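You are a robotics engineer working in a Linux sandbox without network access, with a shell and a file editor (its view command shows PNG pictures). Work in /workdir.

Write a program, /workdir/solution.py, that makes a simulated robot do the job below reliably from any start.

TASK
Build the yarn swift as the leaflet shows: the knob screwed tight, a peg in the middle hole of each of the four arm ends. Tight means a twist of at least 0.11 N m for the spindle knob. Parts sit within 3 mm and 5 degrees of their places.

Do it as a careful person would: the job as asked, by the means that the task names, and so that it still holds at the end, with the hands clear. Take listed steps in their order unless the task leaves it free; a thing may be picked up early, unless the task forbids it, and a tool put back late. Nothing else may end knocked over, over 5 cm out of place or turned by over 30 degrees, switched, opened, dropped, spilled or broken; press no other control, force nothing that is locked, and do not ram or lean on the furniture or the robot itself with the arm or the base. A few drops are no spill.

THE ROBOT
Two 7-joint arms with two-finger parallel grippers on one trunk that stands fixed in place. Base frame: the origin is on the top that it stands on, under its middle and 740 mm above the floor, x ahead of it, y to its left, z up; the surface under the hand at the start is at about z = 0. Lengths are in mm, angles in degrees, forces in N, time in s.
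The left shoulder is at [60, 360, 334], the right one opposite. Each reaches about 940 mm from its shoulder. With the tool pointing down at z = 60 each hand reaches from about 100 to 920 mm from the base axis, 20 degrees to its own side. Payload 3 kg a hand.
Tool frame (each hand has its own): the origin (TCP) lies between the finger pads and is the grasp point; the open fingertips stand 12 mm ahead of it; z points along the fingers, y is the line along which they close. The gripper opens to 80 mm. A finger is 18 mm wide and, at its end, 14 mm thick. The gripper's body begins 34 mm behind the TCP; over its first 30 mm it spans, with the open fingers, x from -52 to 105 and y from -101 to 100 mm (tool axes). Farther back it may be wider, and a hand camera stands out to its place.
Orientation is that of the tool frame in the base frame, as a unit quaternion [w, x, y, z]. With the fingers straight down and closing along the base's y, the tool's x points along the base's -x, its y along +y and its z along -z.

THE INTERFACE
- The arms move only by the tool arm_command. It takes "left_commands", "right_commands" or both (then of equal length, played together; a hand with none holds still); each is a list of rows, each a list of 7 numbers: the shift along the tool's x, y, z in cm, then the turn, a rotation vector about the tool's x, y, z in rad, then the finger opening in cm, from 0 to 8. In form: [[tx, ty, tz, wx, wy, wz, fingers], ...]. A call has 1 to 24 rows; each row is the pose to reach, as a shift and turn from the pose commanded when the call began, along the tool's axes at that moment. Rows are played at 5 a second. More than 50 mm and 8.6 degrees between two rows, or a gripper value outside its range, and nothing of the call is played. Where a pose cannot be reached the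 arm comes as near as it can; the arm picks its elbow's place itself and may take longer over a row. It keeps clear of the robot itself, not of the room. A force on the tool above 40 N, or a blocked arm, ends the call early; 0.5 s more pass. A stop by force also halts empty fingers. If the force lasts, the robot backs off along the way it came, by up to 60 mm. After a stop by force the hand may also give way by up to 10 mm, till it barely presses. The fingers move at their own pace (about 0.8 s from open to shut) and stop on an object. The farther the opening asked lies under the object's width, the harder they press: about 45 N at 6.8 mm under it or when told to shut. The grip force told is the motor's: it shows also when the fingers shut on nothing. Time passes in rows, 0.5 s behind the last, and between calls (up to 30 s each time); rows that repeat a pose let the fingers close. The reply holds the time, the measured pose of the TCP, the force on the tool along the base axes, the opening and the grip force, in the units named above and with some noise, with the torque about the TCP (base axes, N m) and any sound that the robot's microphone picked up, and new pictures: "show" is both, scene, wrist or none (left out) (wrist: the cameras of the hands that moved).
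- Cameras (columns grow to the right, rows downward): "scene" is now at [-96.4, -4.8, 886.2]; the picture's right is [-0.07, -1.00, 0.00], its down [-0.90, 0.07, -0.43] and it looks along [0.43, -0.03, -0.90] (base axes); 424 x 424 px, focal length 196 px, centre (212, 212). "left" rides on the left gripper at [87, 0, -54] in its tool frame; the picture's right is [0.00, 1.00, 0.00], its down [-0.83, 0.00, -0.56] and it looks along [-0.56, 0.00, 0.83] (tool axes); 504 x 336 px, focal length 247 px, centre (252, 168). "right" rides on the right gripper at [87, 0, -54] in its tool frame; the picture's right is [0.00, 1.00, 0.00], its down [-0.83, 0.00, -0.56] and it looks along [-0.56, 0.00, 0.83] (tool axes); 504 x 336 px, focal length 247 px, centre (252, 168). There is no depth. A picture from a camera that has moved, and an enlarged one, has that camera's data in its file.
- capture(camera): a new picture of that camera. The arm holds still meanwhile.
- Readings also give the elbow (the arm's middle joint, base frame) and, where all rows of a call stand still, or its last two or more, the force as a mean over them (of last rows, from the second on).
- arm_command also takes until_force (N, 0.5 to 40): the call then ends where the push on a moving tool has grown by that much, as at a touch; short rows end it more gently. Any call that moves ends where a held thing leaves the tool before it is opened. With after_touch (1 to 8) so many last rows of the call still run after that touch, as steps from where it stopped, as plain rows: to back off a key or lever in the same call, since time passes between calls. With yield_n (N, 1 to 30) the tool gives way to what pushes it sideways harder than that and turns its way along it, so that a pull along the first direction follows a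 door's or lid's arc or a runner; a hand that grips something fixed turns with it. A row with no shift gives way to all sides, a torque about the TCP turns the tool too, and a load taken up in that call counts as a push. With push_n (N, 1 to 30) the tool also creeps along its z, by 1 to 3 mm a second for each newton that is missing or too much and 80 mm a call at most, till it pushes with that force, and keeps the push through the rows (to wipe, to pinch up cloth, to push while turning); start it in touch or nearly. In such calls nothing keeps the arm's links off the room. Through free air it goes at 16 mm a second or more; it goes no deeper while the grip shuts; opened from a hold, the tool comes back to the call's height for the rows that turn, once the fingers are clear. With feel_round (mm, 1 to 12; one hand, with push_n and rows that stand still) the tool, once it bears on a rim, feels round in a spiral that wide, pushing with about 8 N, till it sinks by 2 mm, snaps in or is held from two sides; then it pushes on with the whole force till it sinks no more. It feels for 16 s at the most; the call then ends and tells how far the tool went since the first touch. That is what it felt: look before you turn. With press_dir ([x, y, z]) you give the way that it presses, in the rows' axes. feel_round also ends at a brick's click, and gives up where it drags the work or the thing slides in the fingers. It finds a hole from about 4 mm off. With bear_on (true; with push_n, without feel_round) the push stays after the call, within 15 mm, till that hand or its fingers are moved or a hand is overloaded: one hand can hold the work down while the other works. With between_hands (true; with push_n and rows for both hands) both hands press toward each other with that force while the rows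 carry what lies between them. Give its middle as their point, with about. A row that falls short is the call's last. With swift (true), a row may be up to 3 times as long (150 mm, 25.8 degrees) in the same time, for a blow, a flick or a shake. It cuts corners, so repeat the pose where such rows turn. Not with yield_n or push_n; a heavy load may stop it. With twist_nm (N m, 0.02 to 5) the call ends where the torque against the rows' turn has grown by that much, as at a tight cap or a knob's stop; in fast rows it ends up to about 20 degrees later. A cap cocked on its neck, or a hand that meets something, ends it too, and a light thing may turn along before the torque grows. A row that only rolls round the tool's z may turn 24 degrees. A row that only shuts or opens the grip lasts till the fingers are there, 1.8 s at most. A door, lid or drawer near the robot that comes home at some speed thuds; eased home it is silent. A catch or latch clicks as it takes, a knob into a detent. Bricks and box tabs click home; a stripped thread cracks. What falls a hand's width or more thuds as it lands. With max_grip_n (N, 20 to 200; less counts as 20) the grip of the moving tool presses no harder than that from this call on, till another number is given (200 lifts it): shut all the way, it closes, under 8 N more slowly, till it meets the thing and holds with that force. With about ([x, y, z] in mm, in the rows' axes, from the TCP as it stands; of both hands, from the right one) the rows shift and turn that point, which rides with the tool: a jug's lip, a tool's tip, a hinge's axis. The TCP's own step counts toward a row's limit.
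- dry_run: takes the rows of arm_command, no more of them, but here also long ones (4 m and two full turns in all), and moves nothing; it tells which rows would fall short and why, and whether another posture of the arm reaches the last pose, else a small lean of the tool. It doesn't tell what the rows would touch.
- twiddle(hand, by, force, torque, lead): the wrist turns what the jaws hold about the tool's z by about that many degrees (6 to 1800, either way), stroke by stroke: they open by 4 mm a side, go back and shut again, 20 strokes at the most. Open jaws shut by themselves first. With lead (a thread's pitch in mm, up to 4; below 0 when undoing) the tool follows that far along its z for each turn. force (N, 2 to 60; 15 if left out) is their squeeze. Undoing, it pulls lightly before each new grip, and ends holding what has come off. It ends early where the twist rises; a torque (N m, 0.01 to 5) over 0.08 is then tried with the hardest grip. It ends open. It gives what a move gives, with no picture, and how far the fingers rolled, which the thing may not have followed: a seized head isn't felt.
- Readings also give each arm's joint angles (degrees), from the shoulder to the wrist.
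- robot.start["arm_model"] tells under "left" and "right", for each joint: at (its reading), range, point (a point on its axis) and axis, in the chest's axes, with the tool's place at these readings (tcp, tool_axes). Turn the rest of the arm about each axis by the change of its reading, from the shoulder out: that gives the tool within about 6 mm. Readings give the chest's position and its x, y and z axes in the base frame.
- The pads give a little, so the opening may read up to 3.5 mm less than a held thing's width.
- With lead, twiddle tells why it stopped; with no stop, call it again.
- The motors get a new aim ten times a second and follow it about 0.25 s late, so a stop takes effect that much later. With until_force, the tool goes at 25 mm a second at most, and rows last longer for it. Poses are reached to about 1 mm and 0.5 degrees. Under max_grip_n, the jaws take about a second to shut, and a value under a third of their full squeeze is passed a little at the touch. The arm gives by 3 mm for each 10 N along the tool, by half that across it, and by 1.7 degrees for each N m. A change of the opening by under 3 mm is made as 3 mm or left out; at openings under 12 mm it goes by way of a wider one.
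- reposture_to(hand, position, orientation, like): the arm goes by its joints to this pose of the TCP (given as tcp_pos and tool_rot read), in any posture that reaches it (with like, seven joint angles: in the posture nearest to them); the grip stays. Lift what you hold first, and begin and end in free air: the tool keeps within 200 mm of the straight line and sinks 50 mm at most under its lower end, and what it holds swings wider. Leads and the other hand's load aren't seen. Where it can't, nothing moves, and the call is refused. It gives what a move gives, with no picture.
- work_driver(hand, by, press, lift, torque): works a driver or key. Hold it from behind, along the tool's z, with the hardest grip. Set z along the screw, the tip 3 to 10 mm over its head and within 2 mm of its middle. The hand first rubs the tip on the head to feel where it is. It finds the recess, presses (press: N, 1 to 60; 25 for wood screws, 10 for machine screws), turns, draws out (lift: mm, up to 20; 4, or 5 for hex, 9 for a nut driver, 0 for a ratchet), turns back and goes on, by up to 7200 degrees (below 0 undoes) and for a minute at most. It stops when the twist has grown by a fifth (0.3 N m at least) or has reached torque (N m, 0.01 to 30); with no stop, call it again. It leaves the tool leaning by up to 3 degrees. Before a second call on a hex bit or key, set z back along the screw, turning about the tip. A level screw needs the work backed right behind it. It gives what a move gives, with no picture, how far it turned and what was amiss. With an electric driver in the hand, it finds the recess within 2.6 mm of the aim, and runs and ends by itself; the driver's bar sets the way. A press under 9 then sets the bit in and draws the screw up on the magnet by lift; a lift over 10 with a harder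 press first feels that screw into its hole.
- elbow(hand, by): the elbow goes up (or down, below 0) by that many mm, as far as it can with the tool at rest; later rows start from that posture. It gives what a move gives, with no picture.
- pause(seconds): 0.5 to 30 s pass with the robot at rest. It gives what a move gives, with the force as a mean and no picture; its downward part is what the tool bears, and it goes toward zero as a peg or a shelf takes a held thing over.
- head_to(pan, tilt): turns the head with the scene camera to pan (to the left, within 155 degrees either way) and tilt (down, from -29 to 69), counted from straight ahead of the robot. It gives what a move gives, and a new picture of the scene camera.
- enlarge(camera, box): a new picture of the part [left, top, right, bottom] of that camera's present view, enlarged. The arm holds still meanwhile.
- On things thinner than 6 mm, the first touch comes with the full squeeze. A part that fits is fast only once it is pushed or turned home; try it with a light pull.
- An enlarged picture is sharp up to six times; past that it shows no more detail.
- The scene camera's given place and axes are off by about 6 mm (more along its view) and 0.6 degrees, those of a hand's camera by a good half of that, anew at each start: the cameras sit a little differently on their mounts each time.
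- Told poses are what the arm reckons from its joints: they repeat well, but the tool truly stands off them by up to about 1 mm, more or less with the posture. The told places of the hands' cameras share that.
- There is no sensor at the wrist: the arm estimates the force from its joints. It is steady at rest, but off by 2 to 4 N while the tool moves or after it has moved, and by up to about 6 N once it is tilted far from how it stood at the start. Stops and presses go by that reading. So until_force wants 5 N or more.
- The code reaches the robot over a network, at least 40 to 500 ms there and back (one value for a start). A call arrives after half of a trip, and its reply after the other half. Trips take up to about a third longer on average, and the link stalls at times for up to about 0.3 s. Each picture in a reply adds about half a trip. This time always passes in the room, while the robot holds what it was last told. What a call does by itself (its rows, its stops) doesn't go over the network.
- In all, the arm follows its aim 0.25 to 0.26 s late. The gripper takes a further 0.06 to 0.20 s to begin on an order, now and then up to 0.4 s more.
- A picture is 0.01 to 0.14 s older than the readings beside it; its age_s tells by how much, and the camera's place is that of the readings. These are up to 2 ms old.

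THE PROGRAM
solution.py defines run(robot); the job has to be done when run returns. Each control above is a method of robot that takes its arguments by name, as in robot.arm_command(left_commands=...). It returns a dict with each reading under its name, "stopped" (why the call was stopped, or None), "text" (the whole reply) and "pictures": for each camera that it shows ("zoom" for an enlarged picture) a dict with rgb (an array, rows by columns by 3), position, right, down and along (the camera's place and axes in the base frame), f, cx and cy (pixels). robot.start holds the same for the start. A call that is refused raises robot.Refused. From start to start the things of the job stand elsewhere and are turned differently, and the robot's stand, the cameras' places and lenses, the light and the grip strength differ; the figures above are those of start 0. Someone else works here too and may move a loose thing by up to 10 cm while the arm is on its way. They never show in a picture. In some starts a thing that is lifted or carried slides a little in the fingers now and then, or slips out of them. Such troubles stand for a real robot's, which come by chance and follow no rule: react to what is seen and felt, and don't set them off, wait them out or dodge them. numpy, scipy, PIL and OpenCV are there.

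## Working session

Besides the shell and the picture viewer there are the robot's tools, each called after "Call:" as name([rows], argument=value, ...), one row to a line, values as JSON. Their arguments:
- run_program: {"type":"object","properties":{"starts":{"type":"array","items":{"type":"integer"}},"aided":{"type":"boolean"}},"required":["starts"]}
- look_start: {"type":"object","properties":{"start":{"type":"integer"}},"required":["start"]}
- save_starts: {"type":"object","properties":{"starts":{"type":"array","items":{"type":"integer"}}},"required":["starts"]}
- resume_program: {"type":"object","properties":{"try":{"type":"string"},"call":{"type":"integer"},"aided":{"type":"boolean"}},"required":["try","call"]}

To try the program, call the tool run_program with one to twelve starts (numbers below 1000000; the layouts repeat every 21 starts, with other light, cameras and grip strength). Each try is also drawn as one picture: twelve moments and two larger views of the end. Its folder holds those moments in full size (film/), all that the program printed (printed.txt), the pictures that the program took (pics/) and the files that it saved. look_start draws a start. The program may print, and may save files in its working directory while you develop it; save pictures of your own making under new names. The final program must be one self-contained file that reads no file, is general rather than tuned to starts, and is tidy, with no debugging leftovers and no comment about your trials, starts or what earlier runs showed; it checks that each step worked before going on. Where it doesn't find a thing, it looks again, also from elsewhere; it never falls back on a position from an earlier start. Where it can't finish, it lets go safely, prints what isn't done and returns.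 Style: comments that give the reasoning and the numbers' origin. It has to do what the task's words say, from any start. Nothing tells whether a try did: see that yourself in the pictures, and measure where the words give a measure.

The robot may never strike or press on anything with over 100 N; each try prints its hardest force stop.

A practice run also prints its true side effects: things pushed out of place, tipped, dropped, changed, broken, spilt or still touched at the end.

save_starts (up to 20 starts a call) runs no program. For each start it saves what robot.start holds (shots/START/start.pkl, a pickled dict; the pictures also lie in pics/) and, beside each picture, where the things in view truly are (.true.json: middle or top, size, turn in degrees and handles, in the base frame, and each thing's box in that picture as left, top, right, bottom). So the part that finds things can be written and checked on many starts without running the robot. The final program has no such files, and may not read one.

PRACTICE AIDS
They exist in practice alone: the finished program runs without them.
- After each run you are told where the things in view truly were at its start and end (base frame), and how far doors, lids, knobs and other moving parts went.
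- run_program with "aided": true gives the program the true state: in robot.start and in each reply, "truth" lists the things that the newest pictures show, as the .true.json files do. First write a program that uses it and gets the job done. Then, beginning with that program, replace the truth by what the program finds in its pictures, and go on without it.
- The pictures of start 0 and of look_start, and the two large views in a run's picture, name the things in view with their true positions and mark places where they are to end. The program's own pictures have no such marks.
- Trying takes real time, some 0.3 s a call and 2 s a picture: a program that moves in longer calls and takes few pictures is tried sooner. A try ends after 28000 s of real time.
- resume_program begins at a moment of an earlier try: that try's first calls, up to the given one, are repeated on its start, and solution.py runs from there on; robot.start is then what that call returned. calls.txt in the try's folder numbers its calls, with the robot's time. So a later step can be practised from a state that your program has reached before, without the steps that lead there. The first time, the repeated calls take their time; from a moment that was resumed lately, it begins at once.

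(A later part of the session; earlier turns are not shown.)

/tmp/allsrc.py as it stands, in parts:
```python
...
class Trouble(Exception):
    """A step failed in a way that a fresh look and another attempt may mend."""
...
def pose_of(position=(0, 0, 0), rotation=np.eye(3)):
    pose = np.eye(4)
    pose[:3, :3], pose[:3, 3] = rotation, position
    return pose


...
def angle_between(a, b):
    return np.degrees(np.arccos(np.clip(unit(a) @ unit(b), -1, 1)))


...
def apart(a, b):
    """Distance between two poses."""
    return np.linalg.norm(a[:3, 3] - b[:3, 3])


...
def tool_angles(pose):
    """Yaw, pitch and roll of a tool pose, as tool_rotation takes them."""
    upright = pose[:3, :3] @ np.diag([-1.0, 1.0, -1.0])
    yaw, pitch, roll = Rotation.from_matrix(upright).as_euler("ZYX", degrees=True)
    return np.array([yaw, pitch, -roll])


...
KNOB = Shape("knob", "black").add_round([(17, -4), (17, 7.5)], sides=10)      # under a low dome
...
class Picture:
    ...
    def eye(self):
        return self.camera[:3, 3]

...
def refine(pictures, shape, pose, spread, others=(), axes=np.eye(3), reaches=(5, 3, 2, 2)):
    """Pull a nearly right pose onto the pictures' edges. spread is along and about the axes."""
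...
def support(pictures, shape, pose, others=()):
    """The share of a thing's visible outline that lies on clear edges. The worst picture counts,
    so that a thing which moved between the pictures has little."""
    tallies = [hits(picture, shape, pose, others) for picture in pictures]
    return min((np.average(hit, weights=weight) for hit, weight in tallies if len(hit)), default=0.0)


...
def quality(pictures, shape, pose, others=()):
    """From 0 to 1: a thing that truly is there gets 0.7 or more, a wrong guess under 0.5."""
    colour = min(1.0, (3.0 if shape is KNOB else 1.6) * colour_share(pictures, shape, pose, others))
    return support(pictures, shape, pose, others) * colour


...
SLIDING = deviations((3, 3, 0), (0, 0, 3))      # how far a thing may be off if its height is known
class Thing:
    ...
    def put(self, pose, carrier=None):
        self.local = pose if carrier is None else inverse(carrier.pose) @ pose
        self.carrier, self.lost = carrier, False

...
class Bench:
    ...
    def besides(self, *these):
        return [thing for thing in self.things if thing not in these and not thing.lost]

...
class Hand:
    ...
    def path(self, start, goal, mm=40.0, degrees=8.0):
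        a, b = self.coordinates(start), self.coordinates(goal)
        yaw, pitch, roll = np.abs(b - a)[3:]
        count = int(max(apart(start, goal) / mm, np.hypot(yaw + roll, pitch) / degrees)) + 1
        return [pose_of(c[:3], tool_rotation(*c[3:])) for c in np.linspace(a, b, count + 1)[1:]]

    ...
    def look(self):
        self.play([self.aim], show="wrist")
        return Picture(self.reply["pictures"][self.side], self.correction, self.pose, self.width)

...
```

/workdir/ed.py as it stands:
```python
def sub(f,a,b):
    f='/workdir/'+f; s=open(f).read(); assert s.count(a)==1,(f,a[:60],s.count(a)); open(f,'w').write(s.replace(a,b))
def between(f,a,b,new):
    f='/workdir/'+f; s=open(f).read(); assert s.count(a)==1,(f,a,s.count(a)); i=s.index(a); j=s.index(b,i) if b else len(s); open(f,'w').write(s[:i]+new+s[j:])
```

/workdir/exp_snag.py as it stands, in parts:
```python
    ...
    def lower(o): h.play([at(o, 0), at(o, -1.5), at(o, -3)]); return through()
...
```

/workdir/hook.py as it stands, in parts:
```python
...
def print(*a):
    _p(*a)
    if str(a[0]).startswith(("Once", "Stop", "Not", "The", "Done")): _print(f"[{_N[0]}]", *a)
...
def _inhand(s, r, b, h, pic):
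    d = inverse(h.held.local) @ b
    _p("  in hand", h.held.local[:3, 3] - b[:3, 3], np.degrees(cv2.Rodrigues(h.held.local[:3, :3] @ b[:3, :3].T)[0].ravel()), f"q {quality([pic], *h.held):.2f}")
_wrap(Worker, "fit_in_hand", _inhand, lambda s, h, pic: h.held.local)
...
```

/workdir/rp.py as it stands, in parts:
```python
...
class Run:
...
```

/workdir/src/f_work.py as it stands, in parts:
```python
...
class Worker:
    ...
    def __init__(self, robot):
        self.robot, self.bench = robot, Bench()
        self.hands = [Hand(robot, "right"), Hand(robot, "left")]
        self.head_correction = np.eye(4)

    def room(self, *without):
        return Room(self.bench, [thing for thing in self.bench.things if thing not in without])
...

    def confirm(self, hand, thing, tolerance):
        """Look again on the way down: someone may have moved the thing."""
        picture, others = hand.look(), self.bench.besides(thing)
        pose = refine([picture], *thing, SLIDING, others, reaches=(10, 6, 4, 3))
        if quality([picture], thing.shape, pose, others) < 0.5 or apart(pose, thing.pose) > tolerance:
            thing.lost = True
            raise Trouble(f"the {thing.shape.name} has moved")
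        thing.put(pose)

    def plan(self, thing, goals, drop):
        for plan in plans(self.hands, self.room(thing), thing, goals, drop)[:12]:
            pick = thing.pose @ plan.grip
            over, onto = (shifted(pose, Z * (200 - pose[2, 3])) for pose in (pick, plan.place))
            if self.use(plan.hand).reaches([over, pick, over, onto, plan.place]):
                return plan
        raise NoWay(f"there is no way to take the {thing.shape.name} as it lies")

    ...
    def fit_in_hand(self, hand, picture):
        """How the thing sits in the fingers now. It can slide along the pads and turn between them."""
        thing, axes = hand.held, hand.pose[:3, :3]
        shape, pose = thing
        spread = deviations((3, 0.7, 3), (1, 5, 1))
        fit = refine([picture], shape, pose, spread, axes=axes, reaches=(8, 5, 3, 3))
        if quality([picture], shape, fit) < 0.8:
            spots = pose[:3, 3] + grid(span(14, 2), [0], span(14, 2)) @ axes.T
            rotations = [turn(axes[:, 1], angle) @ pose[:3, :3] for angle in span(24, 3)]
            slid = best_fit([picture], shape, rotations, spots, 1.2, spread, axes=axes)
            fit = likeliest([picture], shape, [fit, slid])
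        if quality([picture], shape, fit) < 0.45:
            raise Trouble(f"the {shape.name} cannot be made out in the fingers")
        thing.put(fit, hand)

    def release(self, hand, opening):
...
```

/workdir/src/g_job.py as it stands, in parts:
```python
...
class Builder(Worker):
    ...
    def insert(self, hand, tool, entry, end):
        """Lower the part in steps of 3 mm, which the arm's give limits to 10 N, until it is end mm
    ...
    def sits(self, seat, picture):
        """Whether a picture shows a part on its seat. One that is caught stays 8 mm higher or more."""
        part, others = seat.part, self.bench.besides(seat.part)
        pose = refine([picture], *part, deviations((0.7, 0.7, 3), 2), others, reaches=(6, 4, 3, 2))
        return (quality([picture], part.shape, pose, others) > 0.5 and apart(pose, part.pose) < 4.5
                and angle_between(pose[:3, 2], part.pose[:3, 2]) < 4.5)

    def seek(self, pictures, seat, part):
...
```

View /tmp/a.png

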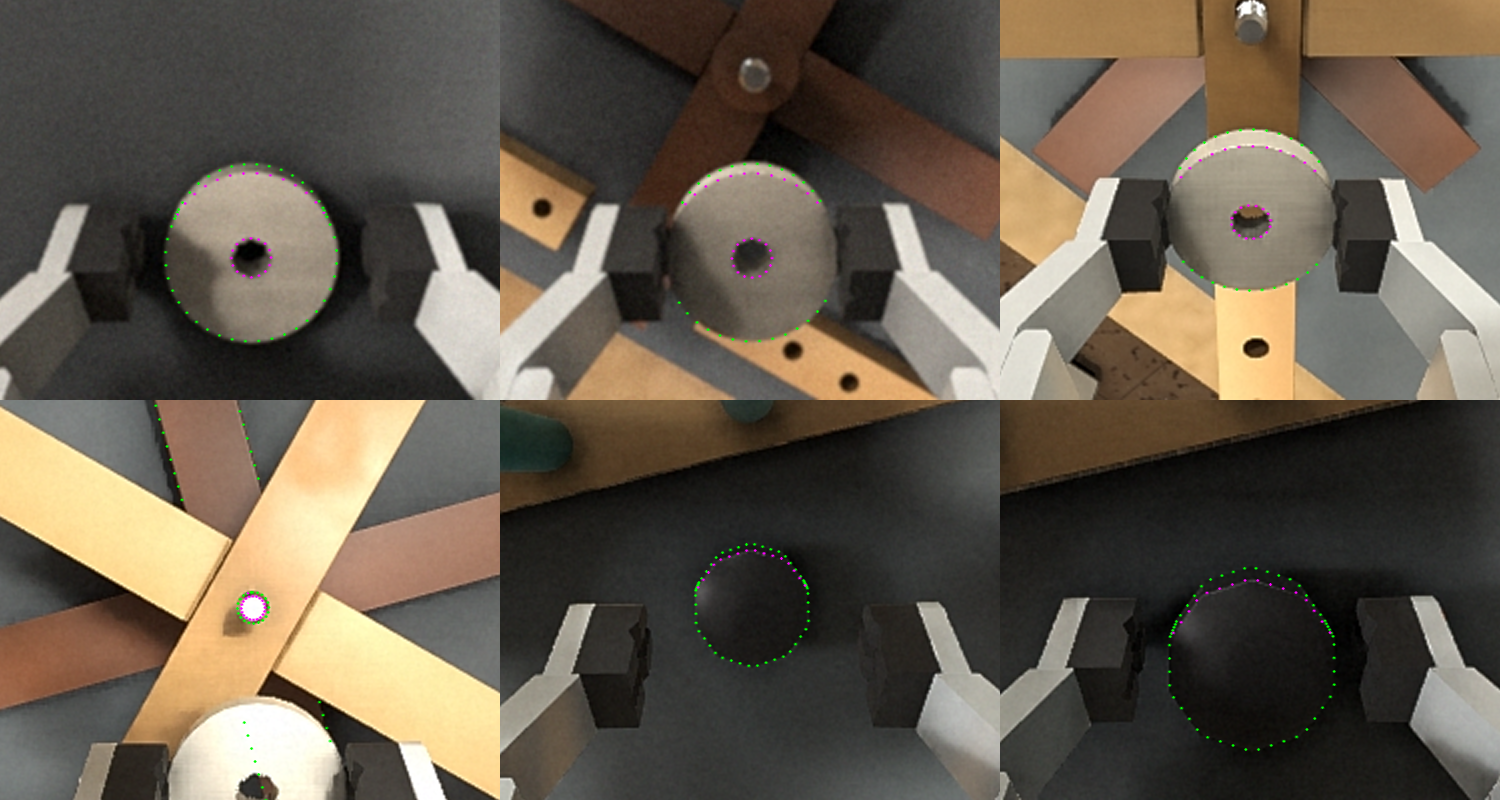

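```bash
cd /workdir && cat ed.py && cat src/c_bench.py && cat src/e_plan.py
```

```text
def sub(f,a,b):
    f='/workdir/'+f; s=open(f).read(); assert s.count(a)==1,(f,a[:60],s.count(a)); open(f,'w').write(s.replace(a,b))
def between(f,a,b,new):
    f='/workdir/'+f; s=open(f).read(); assert s.count(a)==1,(f,a,s.count(a)); i=s.index(a); j=s.index(b,i) if b else len(s); open(f,'w').write(s[:i]+new+s[j:])


# ---------------------------------------------------------------------------------------------
# What is on the bench
# ---------------------------------------------------------------------------------------------

BENCH_X, BENCH_Y = (130, 750), (-720, 720)      # as much of the table as the hands can work on
FOUND = 0.6                                     # the least quality that counts as a sighting
KIT = [LEAFLET, BASE, FOOT, ARM, ARM, PEG, PEG, PEG, PEG, RACK, SPACER, WASHER, WASHER, KNOB]
FIXTURES = (LEAFLET, RACK)
SLIDING = deviations((3, 3, 0), (0, 0, 3))      # how far a thing may be off if its height is known


class Thing:
    """A thing and where it was last seen. One that is held or mounted rides with its carrier."""

    def __init__(self, shape):
        self.shape = shape
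        self.forget()

    def __iter__(self):
        return iter((self.shape, self.pose))

    @property
    def pose(self):
        return self.local if self.carrier is None else self.carrier.pose @ self.local

    @property
    def position(self):
        return self.pose[:3, 3]

    def put(self, pose, carrier=None):
        self.local = pose if carrier is None else inverse(carrier.pose) @ pose
        self.carrier, self.lost = carrier, False

    def forget(self):
        self.local, self.carrier, self.lost = pose_of(-1000 * Z), None, True


class Bench:
    """The things as they were last seen."""

    def __init__(self):
        self.board = None
        self.things = [Thing(shape) for shape in KIT]
        self.base = self.things[KIT.index(BASE)]
        self.clutter = np.zeros((0, 3))      # the top of whatever else lies there

    def loose(self, *shapes):
        return [thing for thing in self.things
                if thing.shape in shapes and thing.carrier is None and not thing.lost]

    def lost(self):
        return [thing for thing in self.things if thing.lost]

    def besides(self, *these):
        return [thing for thing in self.things if thing not in these and not thing.lost]

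    def on_board(self, points, margin=0.0):
        """Which points are over the board, by at least margin from its edge."""
        if self.board is None:
            return np.zeros(len(points), bool)
        corner = BOARD.skin[:, :2].max(axis=0) - margin
        return np.all(np.abs(carry(inverse(self.board), points)[:, :2]) < corner, axis=1)

    def ground(self, points):
        return BOARD_TOP * self.on_board(points)

    def places(self, spacing, around=None, within=0.0):
        """Points on the ground: all over the bench, or within some mm of a point."""
        points = grid(np.arange(*BENCH_X, spacing), np.arange(*BENCH_Y, spacing), [0.0])
        if around is not None:
            points = points[np.hypot(*(points - around)[:, :2].T) < within]
        return points + np.outer(self.ground(points), Z)

    def levelled(self, pictures, shape, pose, others):
        """A thing that seems within 3 mm and 3 degrees of lying flat on the ground does lie so."""
        floor = self.ground(pose[None, :3, 3])[0]
        for rotation, height, _ in RESTS[shape]:
            up = pose[:3, :3] @ rotation[2]
            if angle_between(up, Z) < 3 and abs(pose[2, 3] - floor - height) < 3:
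                flat = pose_of([*pose[:2, 3], floor + height], rotation_onto(up, Z) @ pose[:3, :3])
                return refine(pictures, shape, flat, SLIDING, others, reaches=(4, 3, 2))
        return pose

    def lie(self, pictures, shape, pose, others, within, height):
        """Fit a thing near a pose. A bar's outline is much the same on any of its faces, so each
        is tried, and an arm's holes also match when it is one hole off."""
        poses = [home_in(pictures, shape, pose, within, max(1.5, within / 6), others,
                         0 if is_round(shape, pose) else 1, height)]
        if shape is ARM:
            poses += [home_in(pictures, shape, shifted(poses[0], off * poses[0][:3, 0]), 3, 1.5,
                              others, 0.5, height) for off in (-60, -30, 30, 60)]
        if shape in (FOOT, ARM):
            best = likeliest(pictures, shape, poses, others)
            middle, yaw = best[:3, 3], heading(best[:3, 0])
            floor = middle[2] - np.abs(best[2, 1:3]) @ shape.skin[:, 1:3].max(axis=0)
            for rotation, over, period in RESTS[shape]:
                for extra in range(0, period, 180):
                    guess = pose_of([*middle[:2], floor + over], turn(Z, yaw + extra) @ rotation)
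                    poses.append(home_in(pictures, shape, guess, 4, 1.5, others, 0.5, height))
        return likeliest(pictures, shape, poses, others)

    def lean(self, pictures, shape, pose, others):
        """Fit a thing that may be propped up on the board's edge or on another thing."""
        if shape in (FOOT, ARM, PEG):
            along = pose[:3, 2 if shape is PEG else 0]
            tilts = [turn(unit(np.cross(along, Z)), a) for a in (-18, -11, -5, 5, 11, 18)]
            tilts += [turn(along, a) for a in (-25, 25)]
        else:
            tilts = [turn(axis, a) for axis in circle(8) for a in (18, 36)]
        fits = []
        for tilt, lift in [(tilt, 0) for tilt in tilts] + [(np.eye(3), 10), (np.eye(3), 21)]:
            guess = pose_of(pose[:3, 3], tilt @ pose[:3, :3])
            points = carry(guess, shape.skin[:, :3])
            lowest = points[points[:, 2].argmin()][None]
            guess = shifted(guess, Z * (self.ground(lowest)[0] + lift - lowest[0, 2]))
            spots = guess[:3, 3] + grid(span(12, 3), span(12, 3), [0])
            scores = sum(match(p, shape, guess[:3, :3], spots, 2, others) for p in pictures)
            fits.append((scores.max(), pose_of(spots[scores.argmax()], guess[:3, :3])))
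        poses = [refine(pictures, shape, guess, deviations((8, 8, 4), 12), others,
                        reaches=(8, 5, 4, 3, 2, 2))
                 for _, guess in sorted(fits, key=first, reverse=True)[:4]]
        return likeliest(pictures, shape, poses, others)

    def search(self, picture, shape, count, others, around=None, within=0.0, height=1.0):
        """Up to count poses of things of a shape in a picture, the best first."""
        slack = 8.0 if shape in (BOARD, LEAFLET) else 3.5
        places, found, doubtful = self.places(2 * slack, around, within), [], []

        def known():
            return list(others) + [(shape, pose) for _, pose in found]

        def offer(pose):
            score = quality([picture], shape, pose, known())
            if score > FOUND and is_plain(picture, shape, pose, known()):
                found.append((score, pose))
            else:
                doubtful.append((score, pose))

        for rest in RESTS[shape][:1 if shape in (FOOT, ARM) else None]:
            for pose in candidates(picture, shape, rest, places, slack)[:count + 4]:
                if sum(score > 0.75 for score, _ in found) < count and is_free(shape, pose, known()):
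                    offer(self.lie([picture], shape, pose, known(), 2.5 * slack, height))
        for score, pose in sorted(doubtful, key=first, reverse=True)[:3]:
            if len(found) < count and score > 0.25 and is_free(shape, pose, known()):
                offer(self.lean([picture], shape, pose, known()))
        return [pose for _, pose in sorted(found, key=first, reverse=True)[:count]]

    def take_stock(self, picture, height=1.0):
        """Search a picture for the things that are lost."""
        for shape in dict.fromkeys(thing.shape for thing in self.lost()):
            lost = [thing for thing in self.lost() if thing.shape is shape]
            pegs = [peg.position for peg in self.loose(PEG)]
            # The rack has the arms' colour and no holes to be seen: it is sought under the pegs.
            near = (np.median(pegs, axis=0), 120) if shape is RACK and pegs else (None, 0)
            for pose in self.search(picture, shape, len(lost), self.besides(), *near, height):
                thing = min(lost, key=lambda thing: apart(thing.pose, pose))
                thing.put(pose)
                lost.remove(thing)

    def refit(self, pictures, thing, thorough=False):
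        """Bring a loose thing's pose up to date and tell whether it was seen. If it plainly is
        not there, it counts as lost."""
        shape, others = thing.shape, self.besides(thing)
        shares = [picture.share(shape, thing.pose, others) for picture in pictures]
        pictures = [picture for picture, share in zip(pictures, shares) if share > 0.35]
        if not pictures:
            thing.lost = thorough
            return False
        pose = refine(pictures, shape, thing.pose, deviations((5, 5, 1), (0.4, 0.4, 3)), others)
        score = quality(pictures, shape, pose, others)
        if thorough or score < 0.8:
            flat = home_in(pictures, shape, thing.pose, 15, 2.5, others, not is_round(shape, pose))
            pose = likeliest(pictures, shape, [pose, flat], others)
            score = quality(pictures, shape, pose, others)
        if thorough and (score < 0.8 or shape in (WASHER, KNOB)):
            poses = [pose, self.lie(pictures, shape, pose, others, 4, 1.0)]
            leaning = self.lean(pictures, shape, pose, others)
            # A free fit always matches a little better; a true lean is plainly another pose.
            if angle_between(leaning[:3, 2], pose[:3, 2]) > 4 or apart(leaning, pose) > 3:
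                poses.append(leaning)
            pose = likeliest(pictures, shape, poses, others)
            score = quality(pictures, shape, pose, others)
        if score > FOUND:
            thing.put(self.levelled(pictures, shape, pose, others))
        elif shape not in FIXTURES and (thorough or max(shares) > 0.7):
            thing.lost = True
        return score > FOUND

    def refresh(self, pictures, wanted=None):
        """Bring everything that some hand pictures show up to date, the wanted thing with care.
        Tells whether that was where it was expected."""
        if pictures[-1].share(BOARD, self.board, self.besides()) > 0.15:
            self.board = refine(pictures[-1:], BOARD, self.board, deviations((3, 3, 0.3), (0, 0, 0.4)),
                                self.besides(), reaches=(8, 5, 3, 2))
        seen = [thing for thing in self.loose(*KIT)
                if thing is not self.base and self.refit(pictures, thing, thing is wanted)]
        self.take_stock(pictures[-1])
        return wanted in seen

    def note_clutter(self, picture):
        """Cloth of a strong colour lies beside the kit. It is taken as a heap up to 75 mm high."""
        vivid = cv2.morphologyEx(np.uint8(picture.likeness("vivid", 2.0) > 0.5), cv2.MORPH_OPEN,
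                                 np.ones((9, 9), np.uint8))
        inside = cv2.distanceTransform(vivid, cv2.DIST_L2, 3)
        pixels = np.argwhere(vivid[::2, ::2])[:, ::-1] * 2
        points = picture.back_project(pixels, 15.0)
        points[:, 2] = np.minimum(75, 20 + 2 * inside[pixels[:, 1], pixels[:, 0]])
        self.clutter = points[~self.on_board(points, -10) & (points[:, 0] < BENCH_X[1])]


def is_free(shape, pose, others):
    """Two things can't be in one place."""
    core = carry(pose, 0.8 * shape.skin[::3, :3])
    return all(np.mean(other.depth_inside(carry(inverse(where), core)) > -2) <= 0.3
               for other, where in others)


def is_plain(picture, shape, pose, others):
    """A few edges that peep out behind another thing may well be that thing's own."""
    return is_free(shape, pose, others) and picture.share(shape, pose, others) > 0.4


def is_round(shape, pose):
    """Whether a thing looks the same however it is turned about the vertical."""
    return shape in (SPACER, WASHER, PEG) and abs(pose[2, 2]) > 0.9


class Room:
    """A height map of the bench with some of its things, to keep the hand clear of them."""

    CELL, CORNER, SIZE = 2.0, np.array([-100, -900]), (550, 900)

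    def __init__(self, bench, things):
        points = np.vstack([bench.clutter] + [carry(pose, shape.skin[:, :3]) for shape, pose in things])
        self.top = np.full(self.SIZE, -100, np.float32)
        np.maximum.at(self.top, self.cells(points), points[:, 2])
        # Fingertips may come within a millimetre of the ground, but stay 4 mm off the board's edge.
        middles = grid(*map(np.arange, self.SIZE), [0]) * self.CELL + [*self.CORNER, 0]
        self.floor = (1 + BOARD_TOP * bench.on_board(middles, -4)).reshape(self.SIZE)
        self.levels = {}

    def cells(self, points):
        cells = np.rint((points[..., :2] - self.CORNER) / self.CELL).astype(int)
        return tuple(np.moveaxis(np.clip(cells, 0, np.subtract(self.SIZE, 1)), -1, 0))

    def lift(self, points, margin):
        """By how much points would have to rise to clear everything by a margin."""
        if margin not in self.levels:
            size = 2 * int(np.ceil(margin / self.CELL)) + 1
            disc = cv2.getStructuringElement(cv2.MORPH_ELLIPSE, (size, size))
            self.levels[margin] = np.maximum(cv2.dilate(self.top, disc) + margin, self.floor)
        return np.max(self.levels[margin][self.cells(points)] - points[:, 2])

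    def over_floor(self, points):
        return np.min(points[:, 2] - self.floor[self.cells(points)])

    def crowding(self, points):
        """A cost for how close points come to things: nothing at 16 mm, endless under 3 mm."""
        cost = 0.0
        for margin, more in ((16, 1.0), (10, 2.0), (6, 6.0), (3, np.inf)):
            if self.lift(points, margin) <= 0.01:
                break
            cost += more
        return cost

    def gaps(self):
        """For each cell, how far it is from the nearest thing."""
        return self.CELL * ndimage.distance_transform_edt(self.top < 0)


# ---------------------------------------------------------------------------------------------
# Choosing grips
# ---------------------------------------------------------------------------------------------

# How a thing is gripped: its width between the pads, the height of the fingertips over its middle,
# the angle between yaws that suit it, the pitches and the distances of the grip from its hole
# (each with the best first). Leaning the hand by about 34 degrees takes the palm out of the
# spindle's way and puts the camera straight over the hole.
Grip = collections.namedtuple("Grip", "width tips yaw_step pitches offsets")
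GRIPS = {
    FOOT: Grip(34, -4.0, 180, (36, 24, 12, 0, -15), (35, 55, 80)),
    ARM: Grip(28, -6.0, 180, (34, 20, 5, -15), (32, 55, 80)),
    SPACER: Grip(32, 5.0, 15, (34, 20, 0, -20, -35, -45), (0,)),
    WASHER: Grip(38, -2.8, 15, (32, 16, 0, -16), (0,)),
    KNOB: Grip(33, -6.0, 36, (0, 18, 34, -18, -35, -45), (0,)),
    PEG: Grip(15, 14.5, 15, (0, 18, -18, -35, -45), (0,)),
}
Plan = collections.namedtuple("Plan", "cost hand grip opening place")


def grips_on(thing, room):
    """The ways in which the fingers fit round a thing: cost, tool pose in the thing's frame, opening."""
    grip = GRIPS[thing.shape]
    ways = itertools.product((UPRIGHT, FLIPPED), range(0, 360, grip.yaw_step),
                             enumerate(grip.pitches), enumerate(grip.offsets))
    for up, yaw, (rank, pitch), (far, offset) in ways:
        # The pad's lowest corner is 12 mm ahead of the TCP and 9 mm beside it.
        height = grip.tips + 12 * np.cos(np.radians(pitch)) + 9 * abs(np.sin(np.radians(pitch)))
        local = pose_of(up @ turn(Z, yaw) @ [offset, 0, height], up @ tool_rotation(yaw, pitch))
        tool = thing.pose @ local
        if tool[2, 2] > -0.5:
            continue
        # A thing that lies on its side or leans has to be taken higher up.
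        higher = max(0.0, -room.over_floor(carry(tool, hand_points(grip.width + 12))))
        if higher > (10 if abs(thing.pose[2, 2]) < 0.8 else 2):
            continue
        tool = shifted(tool, higher * Z)
        for spare, doubt in ((12, 0), (6, 4)):
            cost = room.crowding(carry(tool, hand_points(grip.width + spare)))
            if cost < np.inf:
                cost += doubt + 1.5 * rank + 3 * (pitch < 0) + 4 * far + higher / 2
                yield cost, inverse(thing.pose) @ tool, grip.width + spare
                break


def alike(shape, pose):
    """All poses, for a round thing every 30 degrees, in which a thing sits as it does in this one."""
    flips = (UPRIGHT, FLIPPED) if shape in (SPACER, WASHER) else (UPRIGHT,)
    yaws = range(0, 360, 180 if shape in (FOOT, ARM) else 30)
    return [pose @ pose_of(rotation=turn(Z, yaw) @ flip) for yaw in yaws for flip in flips]


def best_place(hand, room, grip, opening, goals, drop):
    """The cheapest way to bring a gripped thing to one of its goals, as cost and tool pose. The
    hand may stay up to drop mm short of it, where the thing slides the rest of the way."""
    best = (np.inf, None)
    for goal in goals:
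        tool = goal @ grip
        cost = hand.strain(tool)
        if cost < best[0]:
            points = carry(tool, hand_points(opening))
            short = max(0.0, room.lift(points, 3))
            if short <= drop:
                cost += max(0, short - 3) / 3 + room.crowding(points + Z * (short + 3)) / 4
                best = min(best, (cost, tool), key=first)
    return best


def plans(hands, room, thing, goals, drop):
    """Ways to take a thing to one of its goals, the best first."""
    picks = [(cost + hand.strain(tool) + room.crowding(hand.forearm(tool)) + hand.parked, hand, grip, opening)
             for cost, grip, opening in grips_on(thing, room)
             for hand, tool in itertools.product(hands, [thing.pose @ grip])]
    found = []
    for cost, hand, grip, opening in sorted(picks, key=first):
        if cost == np.inf or sum(plan.cost < cost + 2 for plan in found) >= 6:
            break
        more, place = best_place(hand, room, grip, opening, goals, drop)
        if place is not None:
            found.append(Plan(cost + more, hand, grip, opening, place))
    return sorted(found, key=first)


def free_spots(bench, thing, rest, planned):
    """Poses on the board in which a thing lies well clear of the others and of what is planned."""
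    rotation, height, _ = rest
    room = Room(bench, bench.besides(thing) + planned)
    gaps, spots = room.gaps(), bench.places(10)
    spots = spots[bench.on_board(spots, 22)] + Z * height
    along = heading(bench.board[:3, 0])
    found = []
    for yaw in (along, along + 90) if thing.shape in (FOOT, ARM) or rotation is SIDEWAYS else (0,):
        outline = thing.shape.skin[::len(thing.shape.skin) // 80, :3] @ (turn(Z, yaw) @ rotation).T
        points = spots[:, None] + outline
        gap = gaps[room.cells(points)].min(axis=1)
        borne = bench.on_board(points.reshape(-1, 3)).reshape(len(spots), -1).mean(axis=1)
        scores = np.minimum(gap, 60) + 60 * borne - 0.03 * np.linalg.norm(spots - thing.position, axis=1)
        found += [(scores[i], pose_of(spots[i], turn(Z, yaw) @ rotation))
                  for i in np.flatnonzero((gap > 12) & (borne > 0.75))]
    return spaced_out(found, 60, 3)
```

```bash
cd /workdir && cat > /tmp/e.py <<'EOF'
import sys; sys.path.insert(0,'/workdir')
from ed import *
between('src/f_work.py','    def confirm(self','    def plan(self','''    def confirm(self, hand, thing, tolerance):
        """Look again on the way down: someone may have moved the thing. Colours don't tell much in
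        the hand's shadow, so edges decide. If a thing is found again at the very place where it
        was missed before, it is only hard to see there."""
        picture, others = hand.look(), self.bench.besides(thing)
        pose = refine([picture], *thing, SLIDING, others, reaches=(10, 6, 4, 3))
        if support([picture], thing.shape, pose, others) > 0.55 and apart(pose, thing.pose) < tolerance:
            thing.put(pose)
        elif all(apart(thing.pose, place) > 3 for place in self.missed_at):
            self.missed_at.append(thing.pose)
            thing.lost = True
            raise Trouble(f"the {thing.shape.name} has moved")

''')
sub('src/f_work.py','''        self.head_correction = np.eye(4)
''','''        self.head_correction = np.eye(4)
        self.missed_at = []      # where a thing was not to be seen as the hand came down on it
''')
sub('src/f_work.py','''        if quality([picture], shape, fit) < 0.8:
''','''        if support([picture], shape, fit) < 0.8:
''')
sub('src/f_work.py','''        if quality([picture], shape, fit) < 0.45:
            raise Trouble(f"the {shape.name} cannot be made out in the fingers")
        thing.put(fit, hand)
''','''        if support([picture], shape, fit) > 0.5:
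            thing.put(fit, hand)
        elif shape is not KNOB:      # black between black pads, it is taken to sit as it was gripped
            raise Trouble(f"the {shape.name} cannot be made out in the fingers")
''')
sub('src/g_job.py','''        return (quality([picture], part.shape, pose, others) > 0.5 and apart(pose, part.pose) < 4.5
                and angle_between(pose[:3, 2], part.pose[:3, 2]) < 4.5)
''','''        seen = quality([picture], part.shape, pose, others) > 0.5 or support([picture], part.shape, pose, others) > 0.8
        return seen and apart(pose, part.pose) < 4.5 and angle_between(pose[:3, 2], part.pose[:3, 2]) < 4.5
''')
EOF
python3 /tmp/e.py && sed -i 's/f"q {quality(\[pic\], \*h.held):.2f}"/f"s {support([pic], *h.held):.2f}"/' hook.py && ./build.sh
```

```text
1946 solution.py
```

Call:
run_program(starts=[0,2])

```text
start 0: the program ran to its end; ended at 960 s after 650 calls; force stops 0; side effects: none; picture: runs/026_start0/film.png
truly, at the start (base frame, mm): cross foot middle [410.0, -315.0, 22.0], turned 90.0 degrees; swift spacer middle [515.0, -230.0, 31.0], turned 90.0 degrees; swift arm middle [620.0, -256.0, 20.0], turned 90.0 degrees; nylon washer middle [515.0, -310.0, 15.0], turned 90.0 degrees; swift arm middle [620.0, 216.0, 20.0], turned 90.0 degrees; nylon washer middle [407.0, -56.0, 15.0], turned -30.0 degrees; yarn peg middle [415.0, 170.0, 66.0], turned 90.0 degrees; yarn peg middle [415.0, 228.0, 66.0], turned 90.0 degrees; yarn peg middle [415.0, 286.0, 66.0], turned 90.0 degrees; yarn peg middle [415.0, 344.0, 66.0], turned 90.0 degrees; spindle knob middle [515.0, 280.0, 22.0], turned 90.0 degrees; swift foot with spindle middle [515.0, -20.0, 67.0], turned 90.0 degrees; grey project board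 middle [515.0, -20.0, 16.0], turned 90.0 degrees; yarn swift leaflet middle [208.0, -31.0, 133.0], turned 80.0 degrees
truly, at the end (base frame, mm): cross foot middle [515.0, -20.0, 22.0], turned 179.0 degrees; swift spacer middle [516.0, -20.0, 53.0], turned 151.0 degrees; swift arm middle [516.0, -20.0, 90.0], turned 135.0 degrees; swift arm middle [516.0, -20.0, 90.0], turned 44.0 degrees; nylon washer middle [516.0, -20.0, 103.0], turned -31.0 degrees; yarn peg middle [625.0, -130.0, 133.0], turned 47.0 degrees; yarn peg middle [405.0, -128.0, 133.0], turned 13.0 degrees; yarn peg middle [627.0, 88.0, 133.0], turned 14.0 degrees; yarn peg middle [407.0, 90.0, 133.0], turned 45.0 degrees; spindle knob middle [516.0, -20.0, 119.0], turned 33.0 degrees; orange t-shirt middle [338.0, 569.0, 31.0], its own corners (two of the hem, then the upper outer ends) [[327.0, 601.0, 9.0], [320.0, 575.0, 1.0], [252.0, 511.0, 1.0], [438.0, 597.0, 2.0]], the middle of its top edge [355.0, 526.0, 2.0], 22% lying open
calls 650 cpu 66

start 2: the program ran to its end; ended at 995 s after 656 calls; force stops 0; side effects: none; picture: runs/026_start2/film.png
truly, at the start (base frame, mm): cross foot middle [410.0, -315.0, 22.0], turned 90.0 degrees; swift spacer middle [515.0, -230.0, 31.0], turned 90.0 degrees; swift arm middle [601.0, -375.0, 20.0], turned 83.0 degrees; nylon washer middle [515.0, -310.0, 15.0], turned 90.0 degrees; swift arm middle [620.0, 216.0, 20.0], turned 90.0 degrees; nylon washer middle [294.0, 239.0, 4.0], turned -50.0 degrees; yarn peg middle [415.0, 170.0, 66.0], turned 90.0 degrees; yarn peg middle [415.0, 228.0, 66.0], turned 90.0 degrees; yarn peg middle [415.0, 286.0, 66.0], turned 90.0 degrees; yarn peg middle [415.0, 344.0,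 66.0], turned 90.0 degrees; spindle knob middle [474.0, 273.0, 22.0], turned 5.0 degrees; swift foot with spindle middle [515.0, -20.0, 67.0], turned 90.0 degrees; grey project board middle [515.0, -20.0, 16.0], turned 90.0 degrees
truly, at the end (base frame, mm): cross foot middle [437.0, 103.0, 29.0], turned 150.0 degrees; swift spacer middle [438.0, 101.0, 60.0], turned 118.0 degrees; swift arm middle [438.0, 98.0, 98.0], turned 95.0 degrees; swift arm middle [438.0, 98.0, 98.0], turned 5.0 degrees; nylon washer middle [439.0, 97.0, 111.0], turned -59.0 degrees; yarn peg middle [453.0, -63.0, 119.0], turned -3.0 degrees; yarn peg middle [285.0, 75.0, 142.0], turned -28.0 degrees; yarn peg middle [414.0, 288.0, 66.0], turned 90.0 degrees; yarn peg middle [415.0, 344.0, 66.0], turned 90.0 degrees; spindle knob middle [439.0, 96.0, 126.0], turned -109.0 degrees; orange t-shirt middle [338.0, 569.0, 31.0], its own corners (two of the hem, then the upper outer ends) [[327.0, 601.0, 9.0], [320.0, 575.0, 1.0], [252.0, 511.0, 1.0], [438.0, 597.0, 2.0]], the middle of its top edge [355.0, 526.0, 2.0], 22% lying open
[571] Once more: the peg does not sit in its place.
[585] Once more: the peg is not where it was.
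[600] Once more: the peg is not where it was.
[615] Once more: the peg is not where it was.
[630] Once more: the peg is not where it was.
[634] Once more: the peg is not where it was.
[649] Once more: the peg is not where it was.
[653] Once more: the peg is not where it was.
[653] Stopped: a step has failed eight times.
calls 656 cpu 70
```

```bash
cd /workdir; cut -c1-190 runs/026_start2/trace.txt | awk -F'[][]' '$2>335' | head -70; grep twists runs/026_start0/trace.txt
```

```text
[339]   swift [515.2 -19.5  22. ] yaw 90.2 tilt 0.0 q 0.90 wheel 44.7
[339]   sits washer True [0.1 0.2 0.2] tilt 0.6 q 0.99
[347] examine knob [473.5 273.7  21.5] yaw 22.5 tilt 0.0 moved [-1.6  0.2 -0. ] lost []
[348]   plan left cost 6.6 open 45 pick [473.5 273.7  30.5 -13.5  34.    0. ] place [515.2 -19.5 135.4 -95.8  34.    0. ]
[351]   confirm [ 0.7 -0.4  0. ]
[358]   confirm [0.  0.1 0. ]
[359]   grasped 33.1 [-10.8, 32.8, 22.1, 124.5, -14.5, 60.4, 9.9]
[363]   in hand [ 1.1 -0.  -0.6] [-0.1 -0.9 -0. ] s 0.89
[363]   swift [515.7 -19.   22. ] yaw 90.3 tilt 0.0 q 0.92 wheel 44.5
[364]   aim [ 0.1 -0.1 -0. ]
[371]   inserted entry 6 end 0.0 at 1.1 off [ 0.4 -0.4] caught [] [19.2, 41.4, 34.8, 95.1, -45.9, 83.8, -24.2]
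[375]   swift [516.2 -19.5  22. ] yaw 89.9 tilt 0.0 q 0.92 wheel 44.8
[375]   sits knob True [ 0.3  0.  -0.6] tilt 0.7 q 0.95
[377]   swift [516.2 -19.3  22. ] yaw 90.0 tilt 0.0 q 0.91 wheel 44.7
[377]   sits knob True [ 0.3  0.  -0.7] tilt 0.6 q 0.95
[495] twists 2157.8613658444697 [0.17, 0.24] -0.17 0.06
[501]   swift [517.1 -19.7  22. ] yaw 88.9 tilt 0.0 q 0.94 wheel 45.7
[501]   sits knob True [ 0.3  0.  -0.4] tilt 0.4 q 0.94
[505] examine peg [415.  170.2  65.5] yaw 0.3 tilt 0.0 moved [0.5 1.4 0. ] lost []
[508]   plan right cost 1.7 open 27 pick [415.  170.2  92.  105.3   0.   -0. ] place [ 626.  -130.   160.    59.6   -0.    -0. ]
[512]   confirm [-0.1  0.1 -0. ]
[515]   confirm [-0.2  0.7  0. ]
[516]   grasped 15.0 [26.9, 39.7, 31.4, 105.9, -29.4, 42.7, -30.9]
[520]   in hand [ 1.2  0.  -0.7] [ 0.5  0.2 -0. ] s 0.81
[521]   aim [ 0.1 -0.7  0. ]
[530]   inserted entry 16 end 0.0 at -0.4 off [-0.   0.4] caught [] [1.4, 25.2, 21.7, 113.3, -12.9, 43.8, -29.1]
[534]   swift [517.3 -19.5  22. ] yaw 88.9 tilt 0.0 q 0.81 wheel 45.7
[534]   sits peg True [ 0.2 -0.1 -1. ] tilt 1.4 q 0.79
[540] examine peg [414.9 228.3  65.5] yaw -0.3 tilt 0.0 moved [-0.1 -0.4 -0. ] lost []
[541]   plan left cost 2.1 open 27 pick [414.9 228.3  94.2 -30.3  18.   -0. ] place [ 406.8 -128.3  162.2 -105.4   18.     0. ]
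[544]   confirm [ 0.5 -0.1  0. ]
[547]   confirm [ 0.6 -0.4  0. ]
[548]   grasped 14.9 [11.2, 8.3, 9.6, 147.6, -6.3, 42.2, -4.1]
[552]   in hand [ 1.5  0.1 -1.1] [ 0.3 -0.1  0.1] s 0.90
[553]   aim [ 0.4 -0.4  0. ]
[565]   inserted entry 16 end 0.0 at -0.1 off [0.5 0.3] caught [] [35.1, 30.2, 26.0, 104.0, -28.8, 65.0, -29.5]
[569]   swift [517.3 -19.5  22. ] yaw 88.9 tilt 0.0 q 0.90 wheel -44.4
[569]   sits peg False [0.3 0.5 3.3] tilt 2.6 q 0.00
[571]   seek peg None
[571] Once more: the peg does not sit in its place.
[573]   swift [517.3 -19.5  22. ] yaw 88.8 tilt 0.0 q 0.91 wheel -44.2
[575]   seek peg None
[581] survey lost: []
[585] Once more: the peg is not where it was.
[587]   swift [517.3 -19.5  22. ] yaw 88.8 tilt 0.0 q 0.06 wheel -48.6
[589]   seek peg None
[595] survey lost: []
[600] Once more: the peg is not where it was.
[602]   swift [517.3 -19.5  22. ] yaw 88.8 tilt 0.0 q 0.05 wheel -37.7
[604]   seek peg None
[610] survey lost: []
[615] Once more: the peg is not where it was.
[617]   swift [517.3 -19.5  22. ] yaw 88.8 tilt 0.0 q 0.13 wheel -40.8
[619]   seek peg None
[625] survey lost: []
[630] Once more: the peg is not where it was.
[634] Once more: the peg is not where it was.
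[636]   swift [517.3 -19.5  22. ] yaw 88.8 tilt 0.0 q 0.17 wheel -40.6
[638]   seek peg None
[644] survey lost: []
[649] Once more: the peg is not where it was.
[653] Once more: the peg is not where it was.
[653] Stopped: a step has failed eight times.
[497] twists 2154.3071436661944 [0.23, 0.2] 0.07 0.05
```

View /workdir/runs/026_start2/film.png

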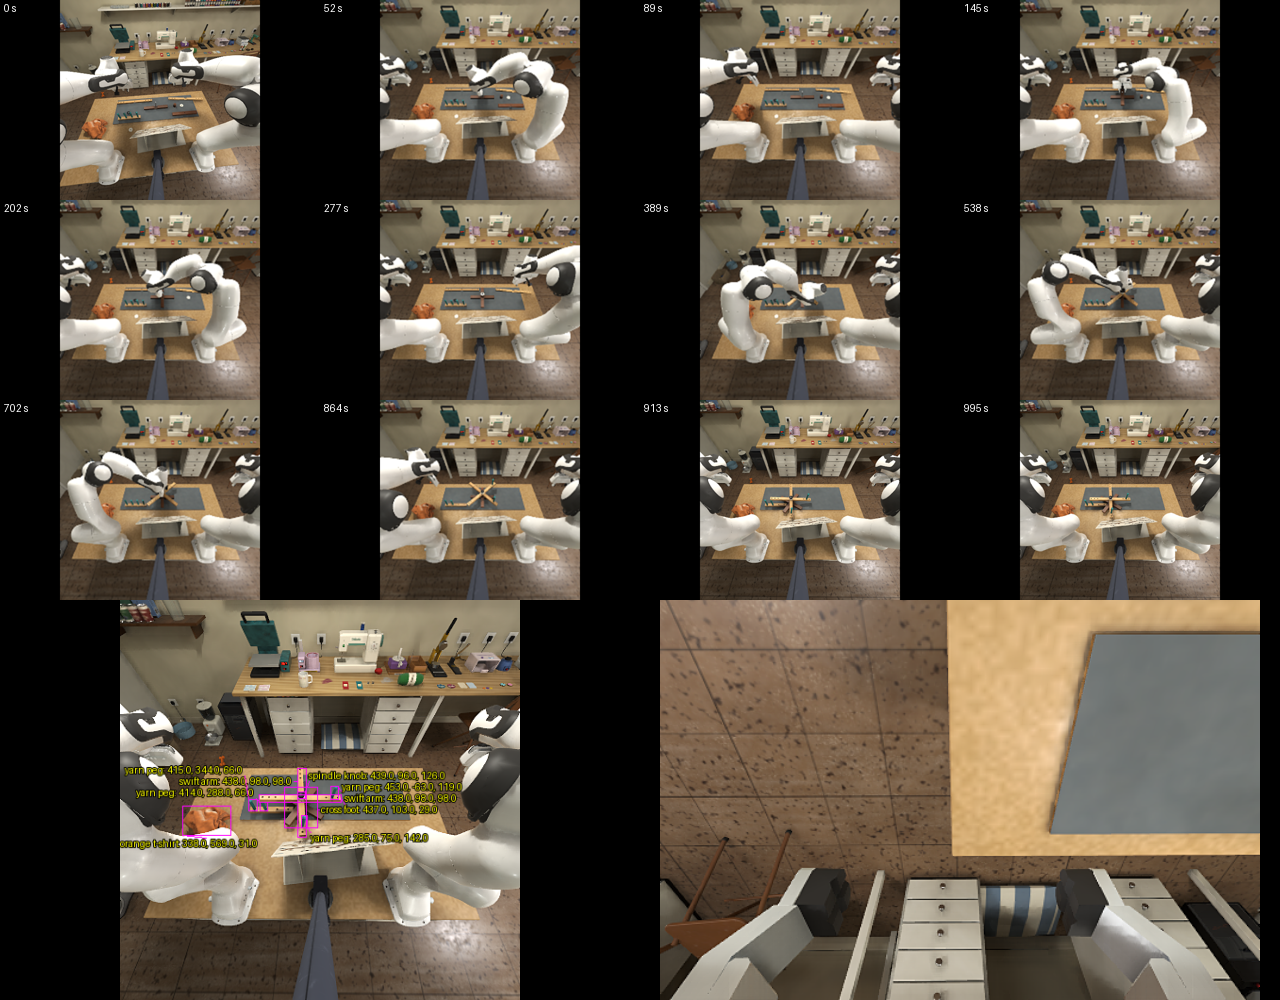

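```bash
cd /workdir && cat > t22.py <<'EOF'
from dv import *
from rp import Run
R=Run(sys.argv[1])
for n in range(int(sys.argv[2]),int(sys.argv[3])):
    name,k,r=R.log[n]
    h='left' if 'left_commands' in k or k.get('hand')=='left' else 'right'
    if name in('arm_command','elbow'):
        q=r[h+'_tool_rot']; P=pose_of(r[h+'_tcp_pos'],Rotation.from_quat([q[1],q[2],q[3],q[0]]).as_matrix())
        print(n,h[0],len(k.get(h+'_commands',[])),np.round(P[:3,3]),np.round(tool_angles(P)),'F',r[h+'_contact_force'],'w',r[h+'_grip_width'],r['stopped'] or '',list(r['pictures']), 'SOUND' if 'sound' in r['text'].lower() else '')
    else: print(n,name,list(r['pictures']))
EOF
python3 t22.py 026_start2 564 590
```

```text
564 l 2 [ 408. -129.  164.] [-105.   18.   -0.] F [1.2, -1.0, 1.9] w 14.9  [] 
565 l 2 [ 408. -129.  161.] [-105.   18.   -0.] F [2.1, -0.6, 1.3] w 14.9  [] 
566 l 2 [ 408. -129.  161.] [-105.   18.   -0.] F [2.0, -0.5, 1.1] w 26.9  [] 
567 l 3 [ 407. -130.  218.] [-105.   18.   -0.] F [1.0, -0.8, 0.8] w 26.9  [] 
568 l 7 [ 444. -109.  270.] [-151.   -0.    0.] F [0.6, 0.7, 1.2] w 79.7  [] 
569 l 1 [ 444. -109.  270.] [-151.   -0.    0.] F [0.4, 0.7, 1.1] w 79.7  ['left'] 
570 l 8 [411. 149. 304.] [-91.  -0.   0.] F [-0.2, 0.0, 1.4] w 79.7  [] 
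571 l 1 [410. 148. 304.] [-91.   0.  -0.] F [0.5, 0.3, 1.9] w 79.7  ['left'] 
572 l 8 [373. 112. 270.] [-31.   0.  -0.] F [2.2, -0.2, 1.2] w 79.7  [] 
573 l 1 [373. 112. 270.] [-31.   0.  -0.] F [2.2, 0.5, 0.8] w 79.7  ['left'] 
574 l 12 [439. 140. 303.] [-121.    0.    0.] F [0.8, 0.1, 1.4] w 79.7  [] 
575 l 1 [439. 140. 303.] [-121.    0.    0.] F [0.8, 0.2, 1.3] w 79.7  ['left'] 
576 l 10 [479. 401. 300.] [-45.  -0.  -0.] F [-0.3, 0.0, -0.1] w 79.7  [] 
577 l 6 [420. 620. 331.] [ 0.  0. -0.] F [0.9, -0.7, 1.4] w 79.7  [] 
578 head_to ['scene']
579 enlarge ['zoom']
580 enlarge ['zoom']
581 enlarge ['zoom']
582 r 15 [ 718. -166.  165.] [120.  -0.  -0.] F [-0.2, -1.3, 1.5] w 80.0  [] 
583 r 1 [ 718. -166.  165.] [120.  -0.  -0.] F [0.1, -1.6, 1.2] w 80.0  ['right'] 
584 r 5 [ 684. -109.  162.] [120.  34.   0.] F [-2.7, -0.8, 2.7] w 79.8  [] 
585 r 1 [ 684. -109.  162.] [120.  34.   0.] F [-3.4, 0.0, 2.0] w 80.0  ['right'] 
586 r 8 [443.  69. 269.] [149.   0.   0.] F [0.1, -2.3, 0.2] w 80.0  [] 
587 r 1 [444.  69. 269.] [149.   0.   0.] F [-0.2, -1.4, 0.2] w 80.0  ['right'] 
588 r 8 [416.  41. 303.] [89. -0.  0.] F [-1.5, 0.2, 1.9] w 80.0  [] 
589 r 1 [416.  41. 303.] [89. -0.  0.] F [-1.5, 0.3, 1.9] w 80.0  ['right'] 
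```

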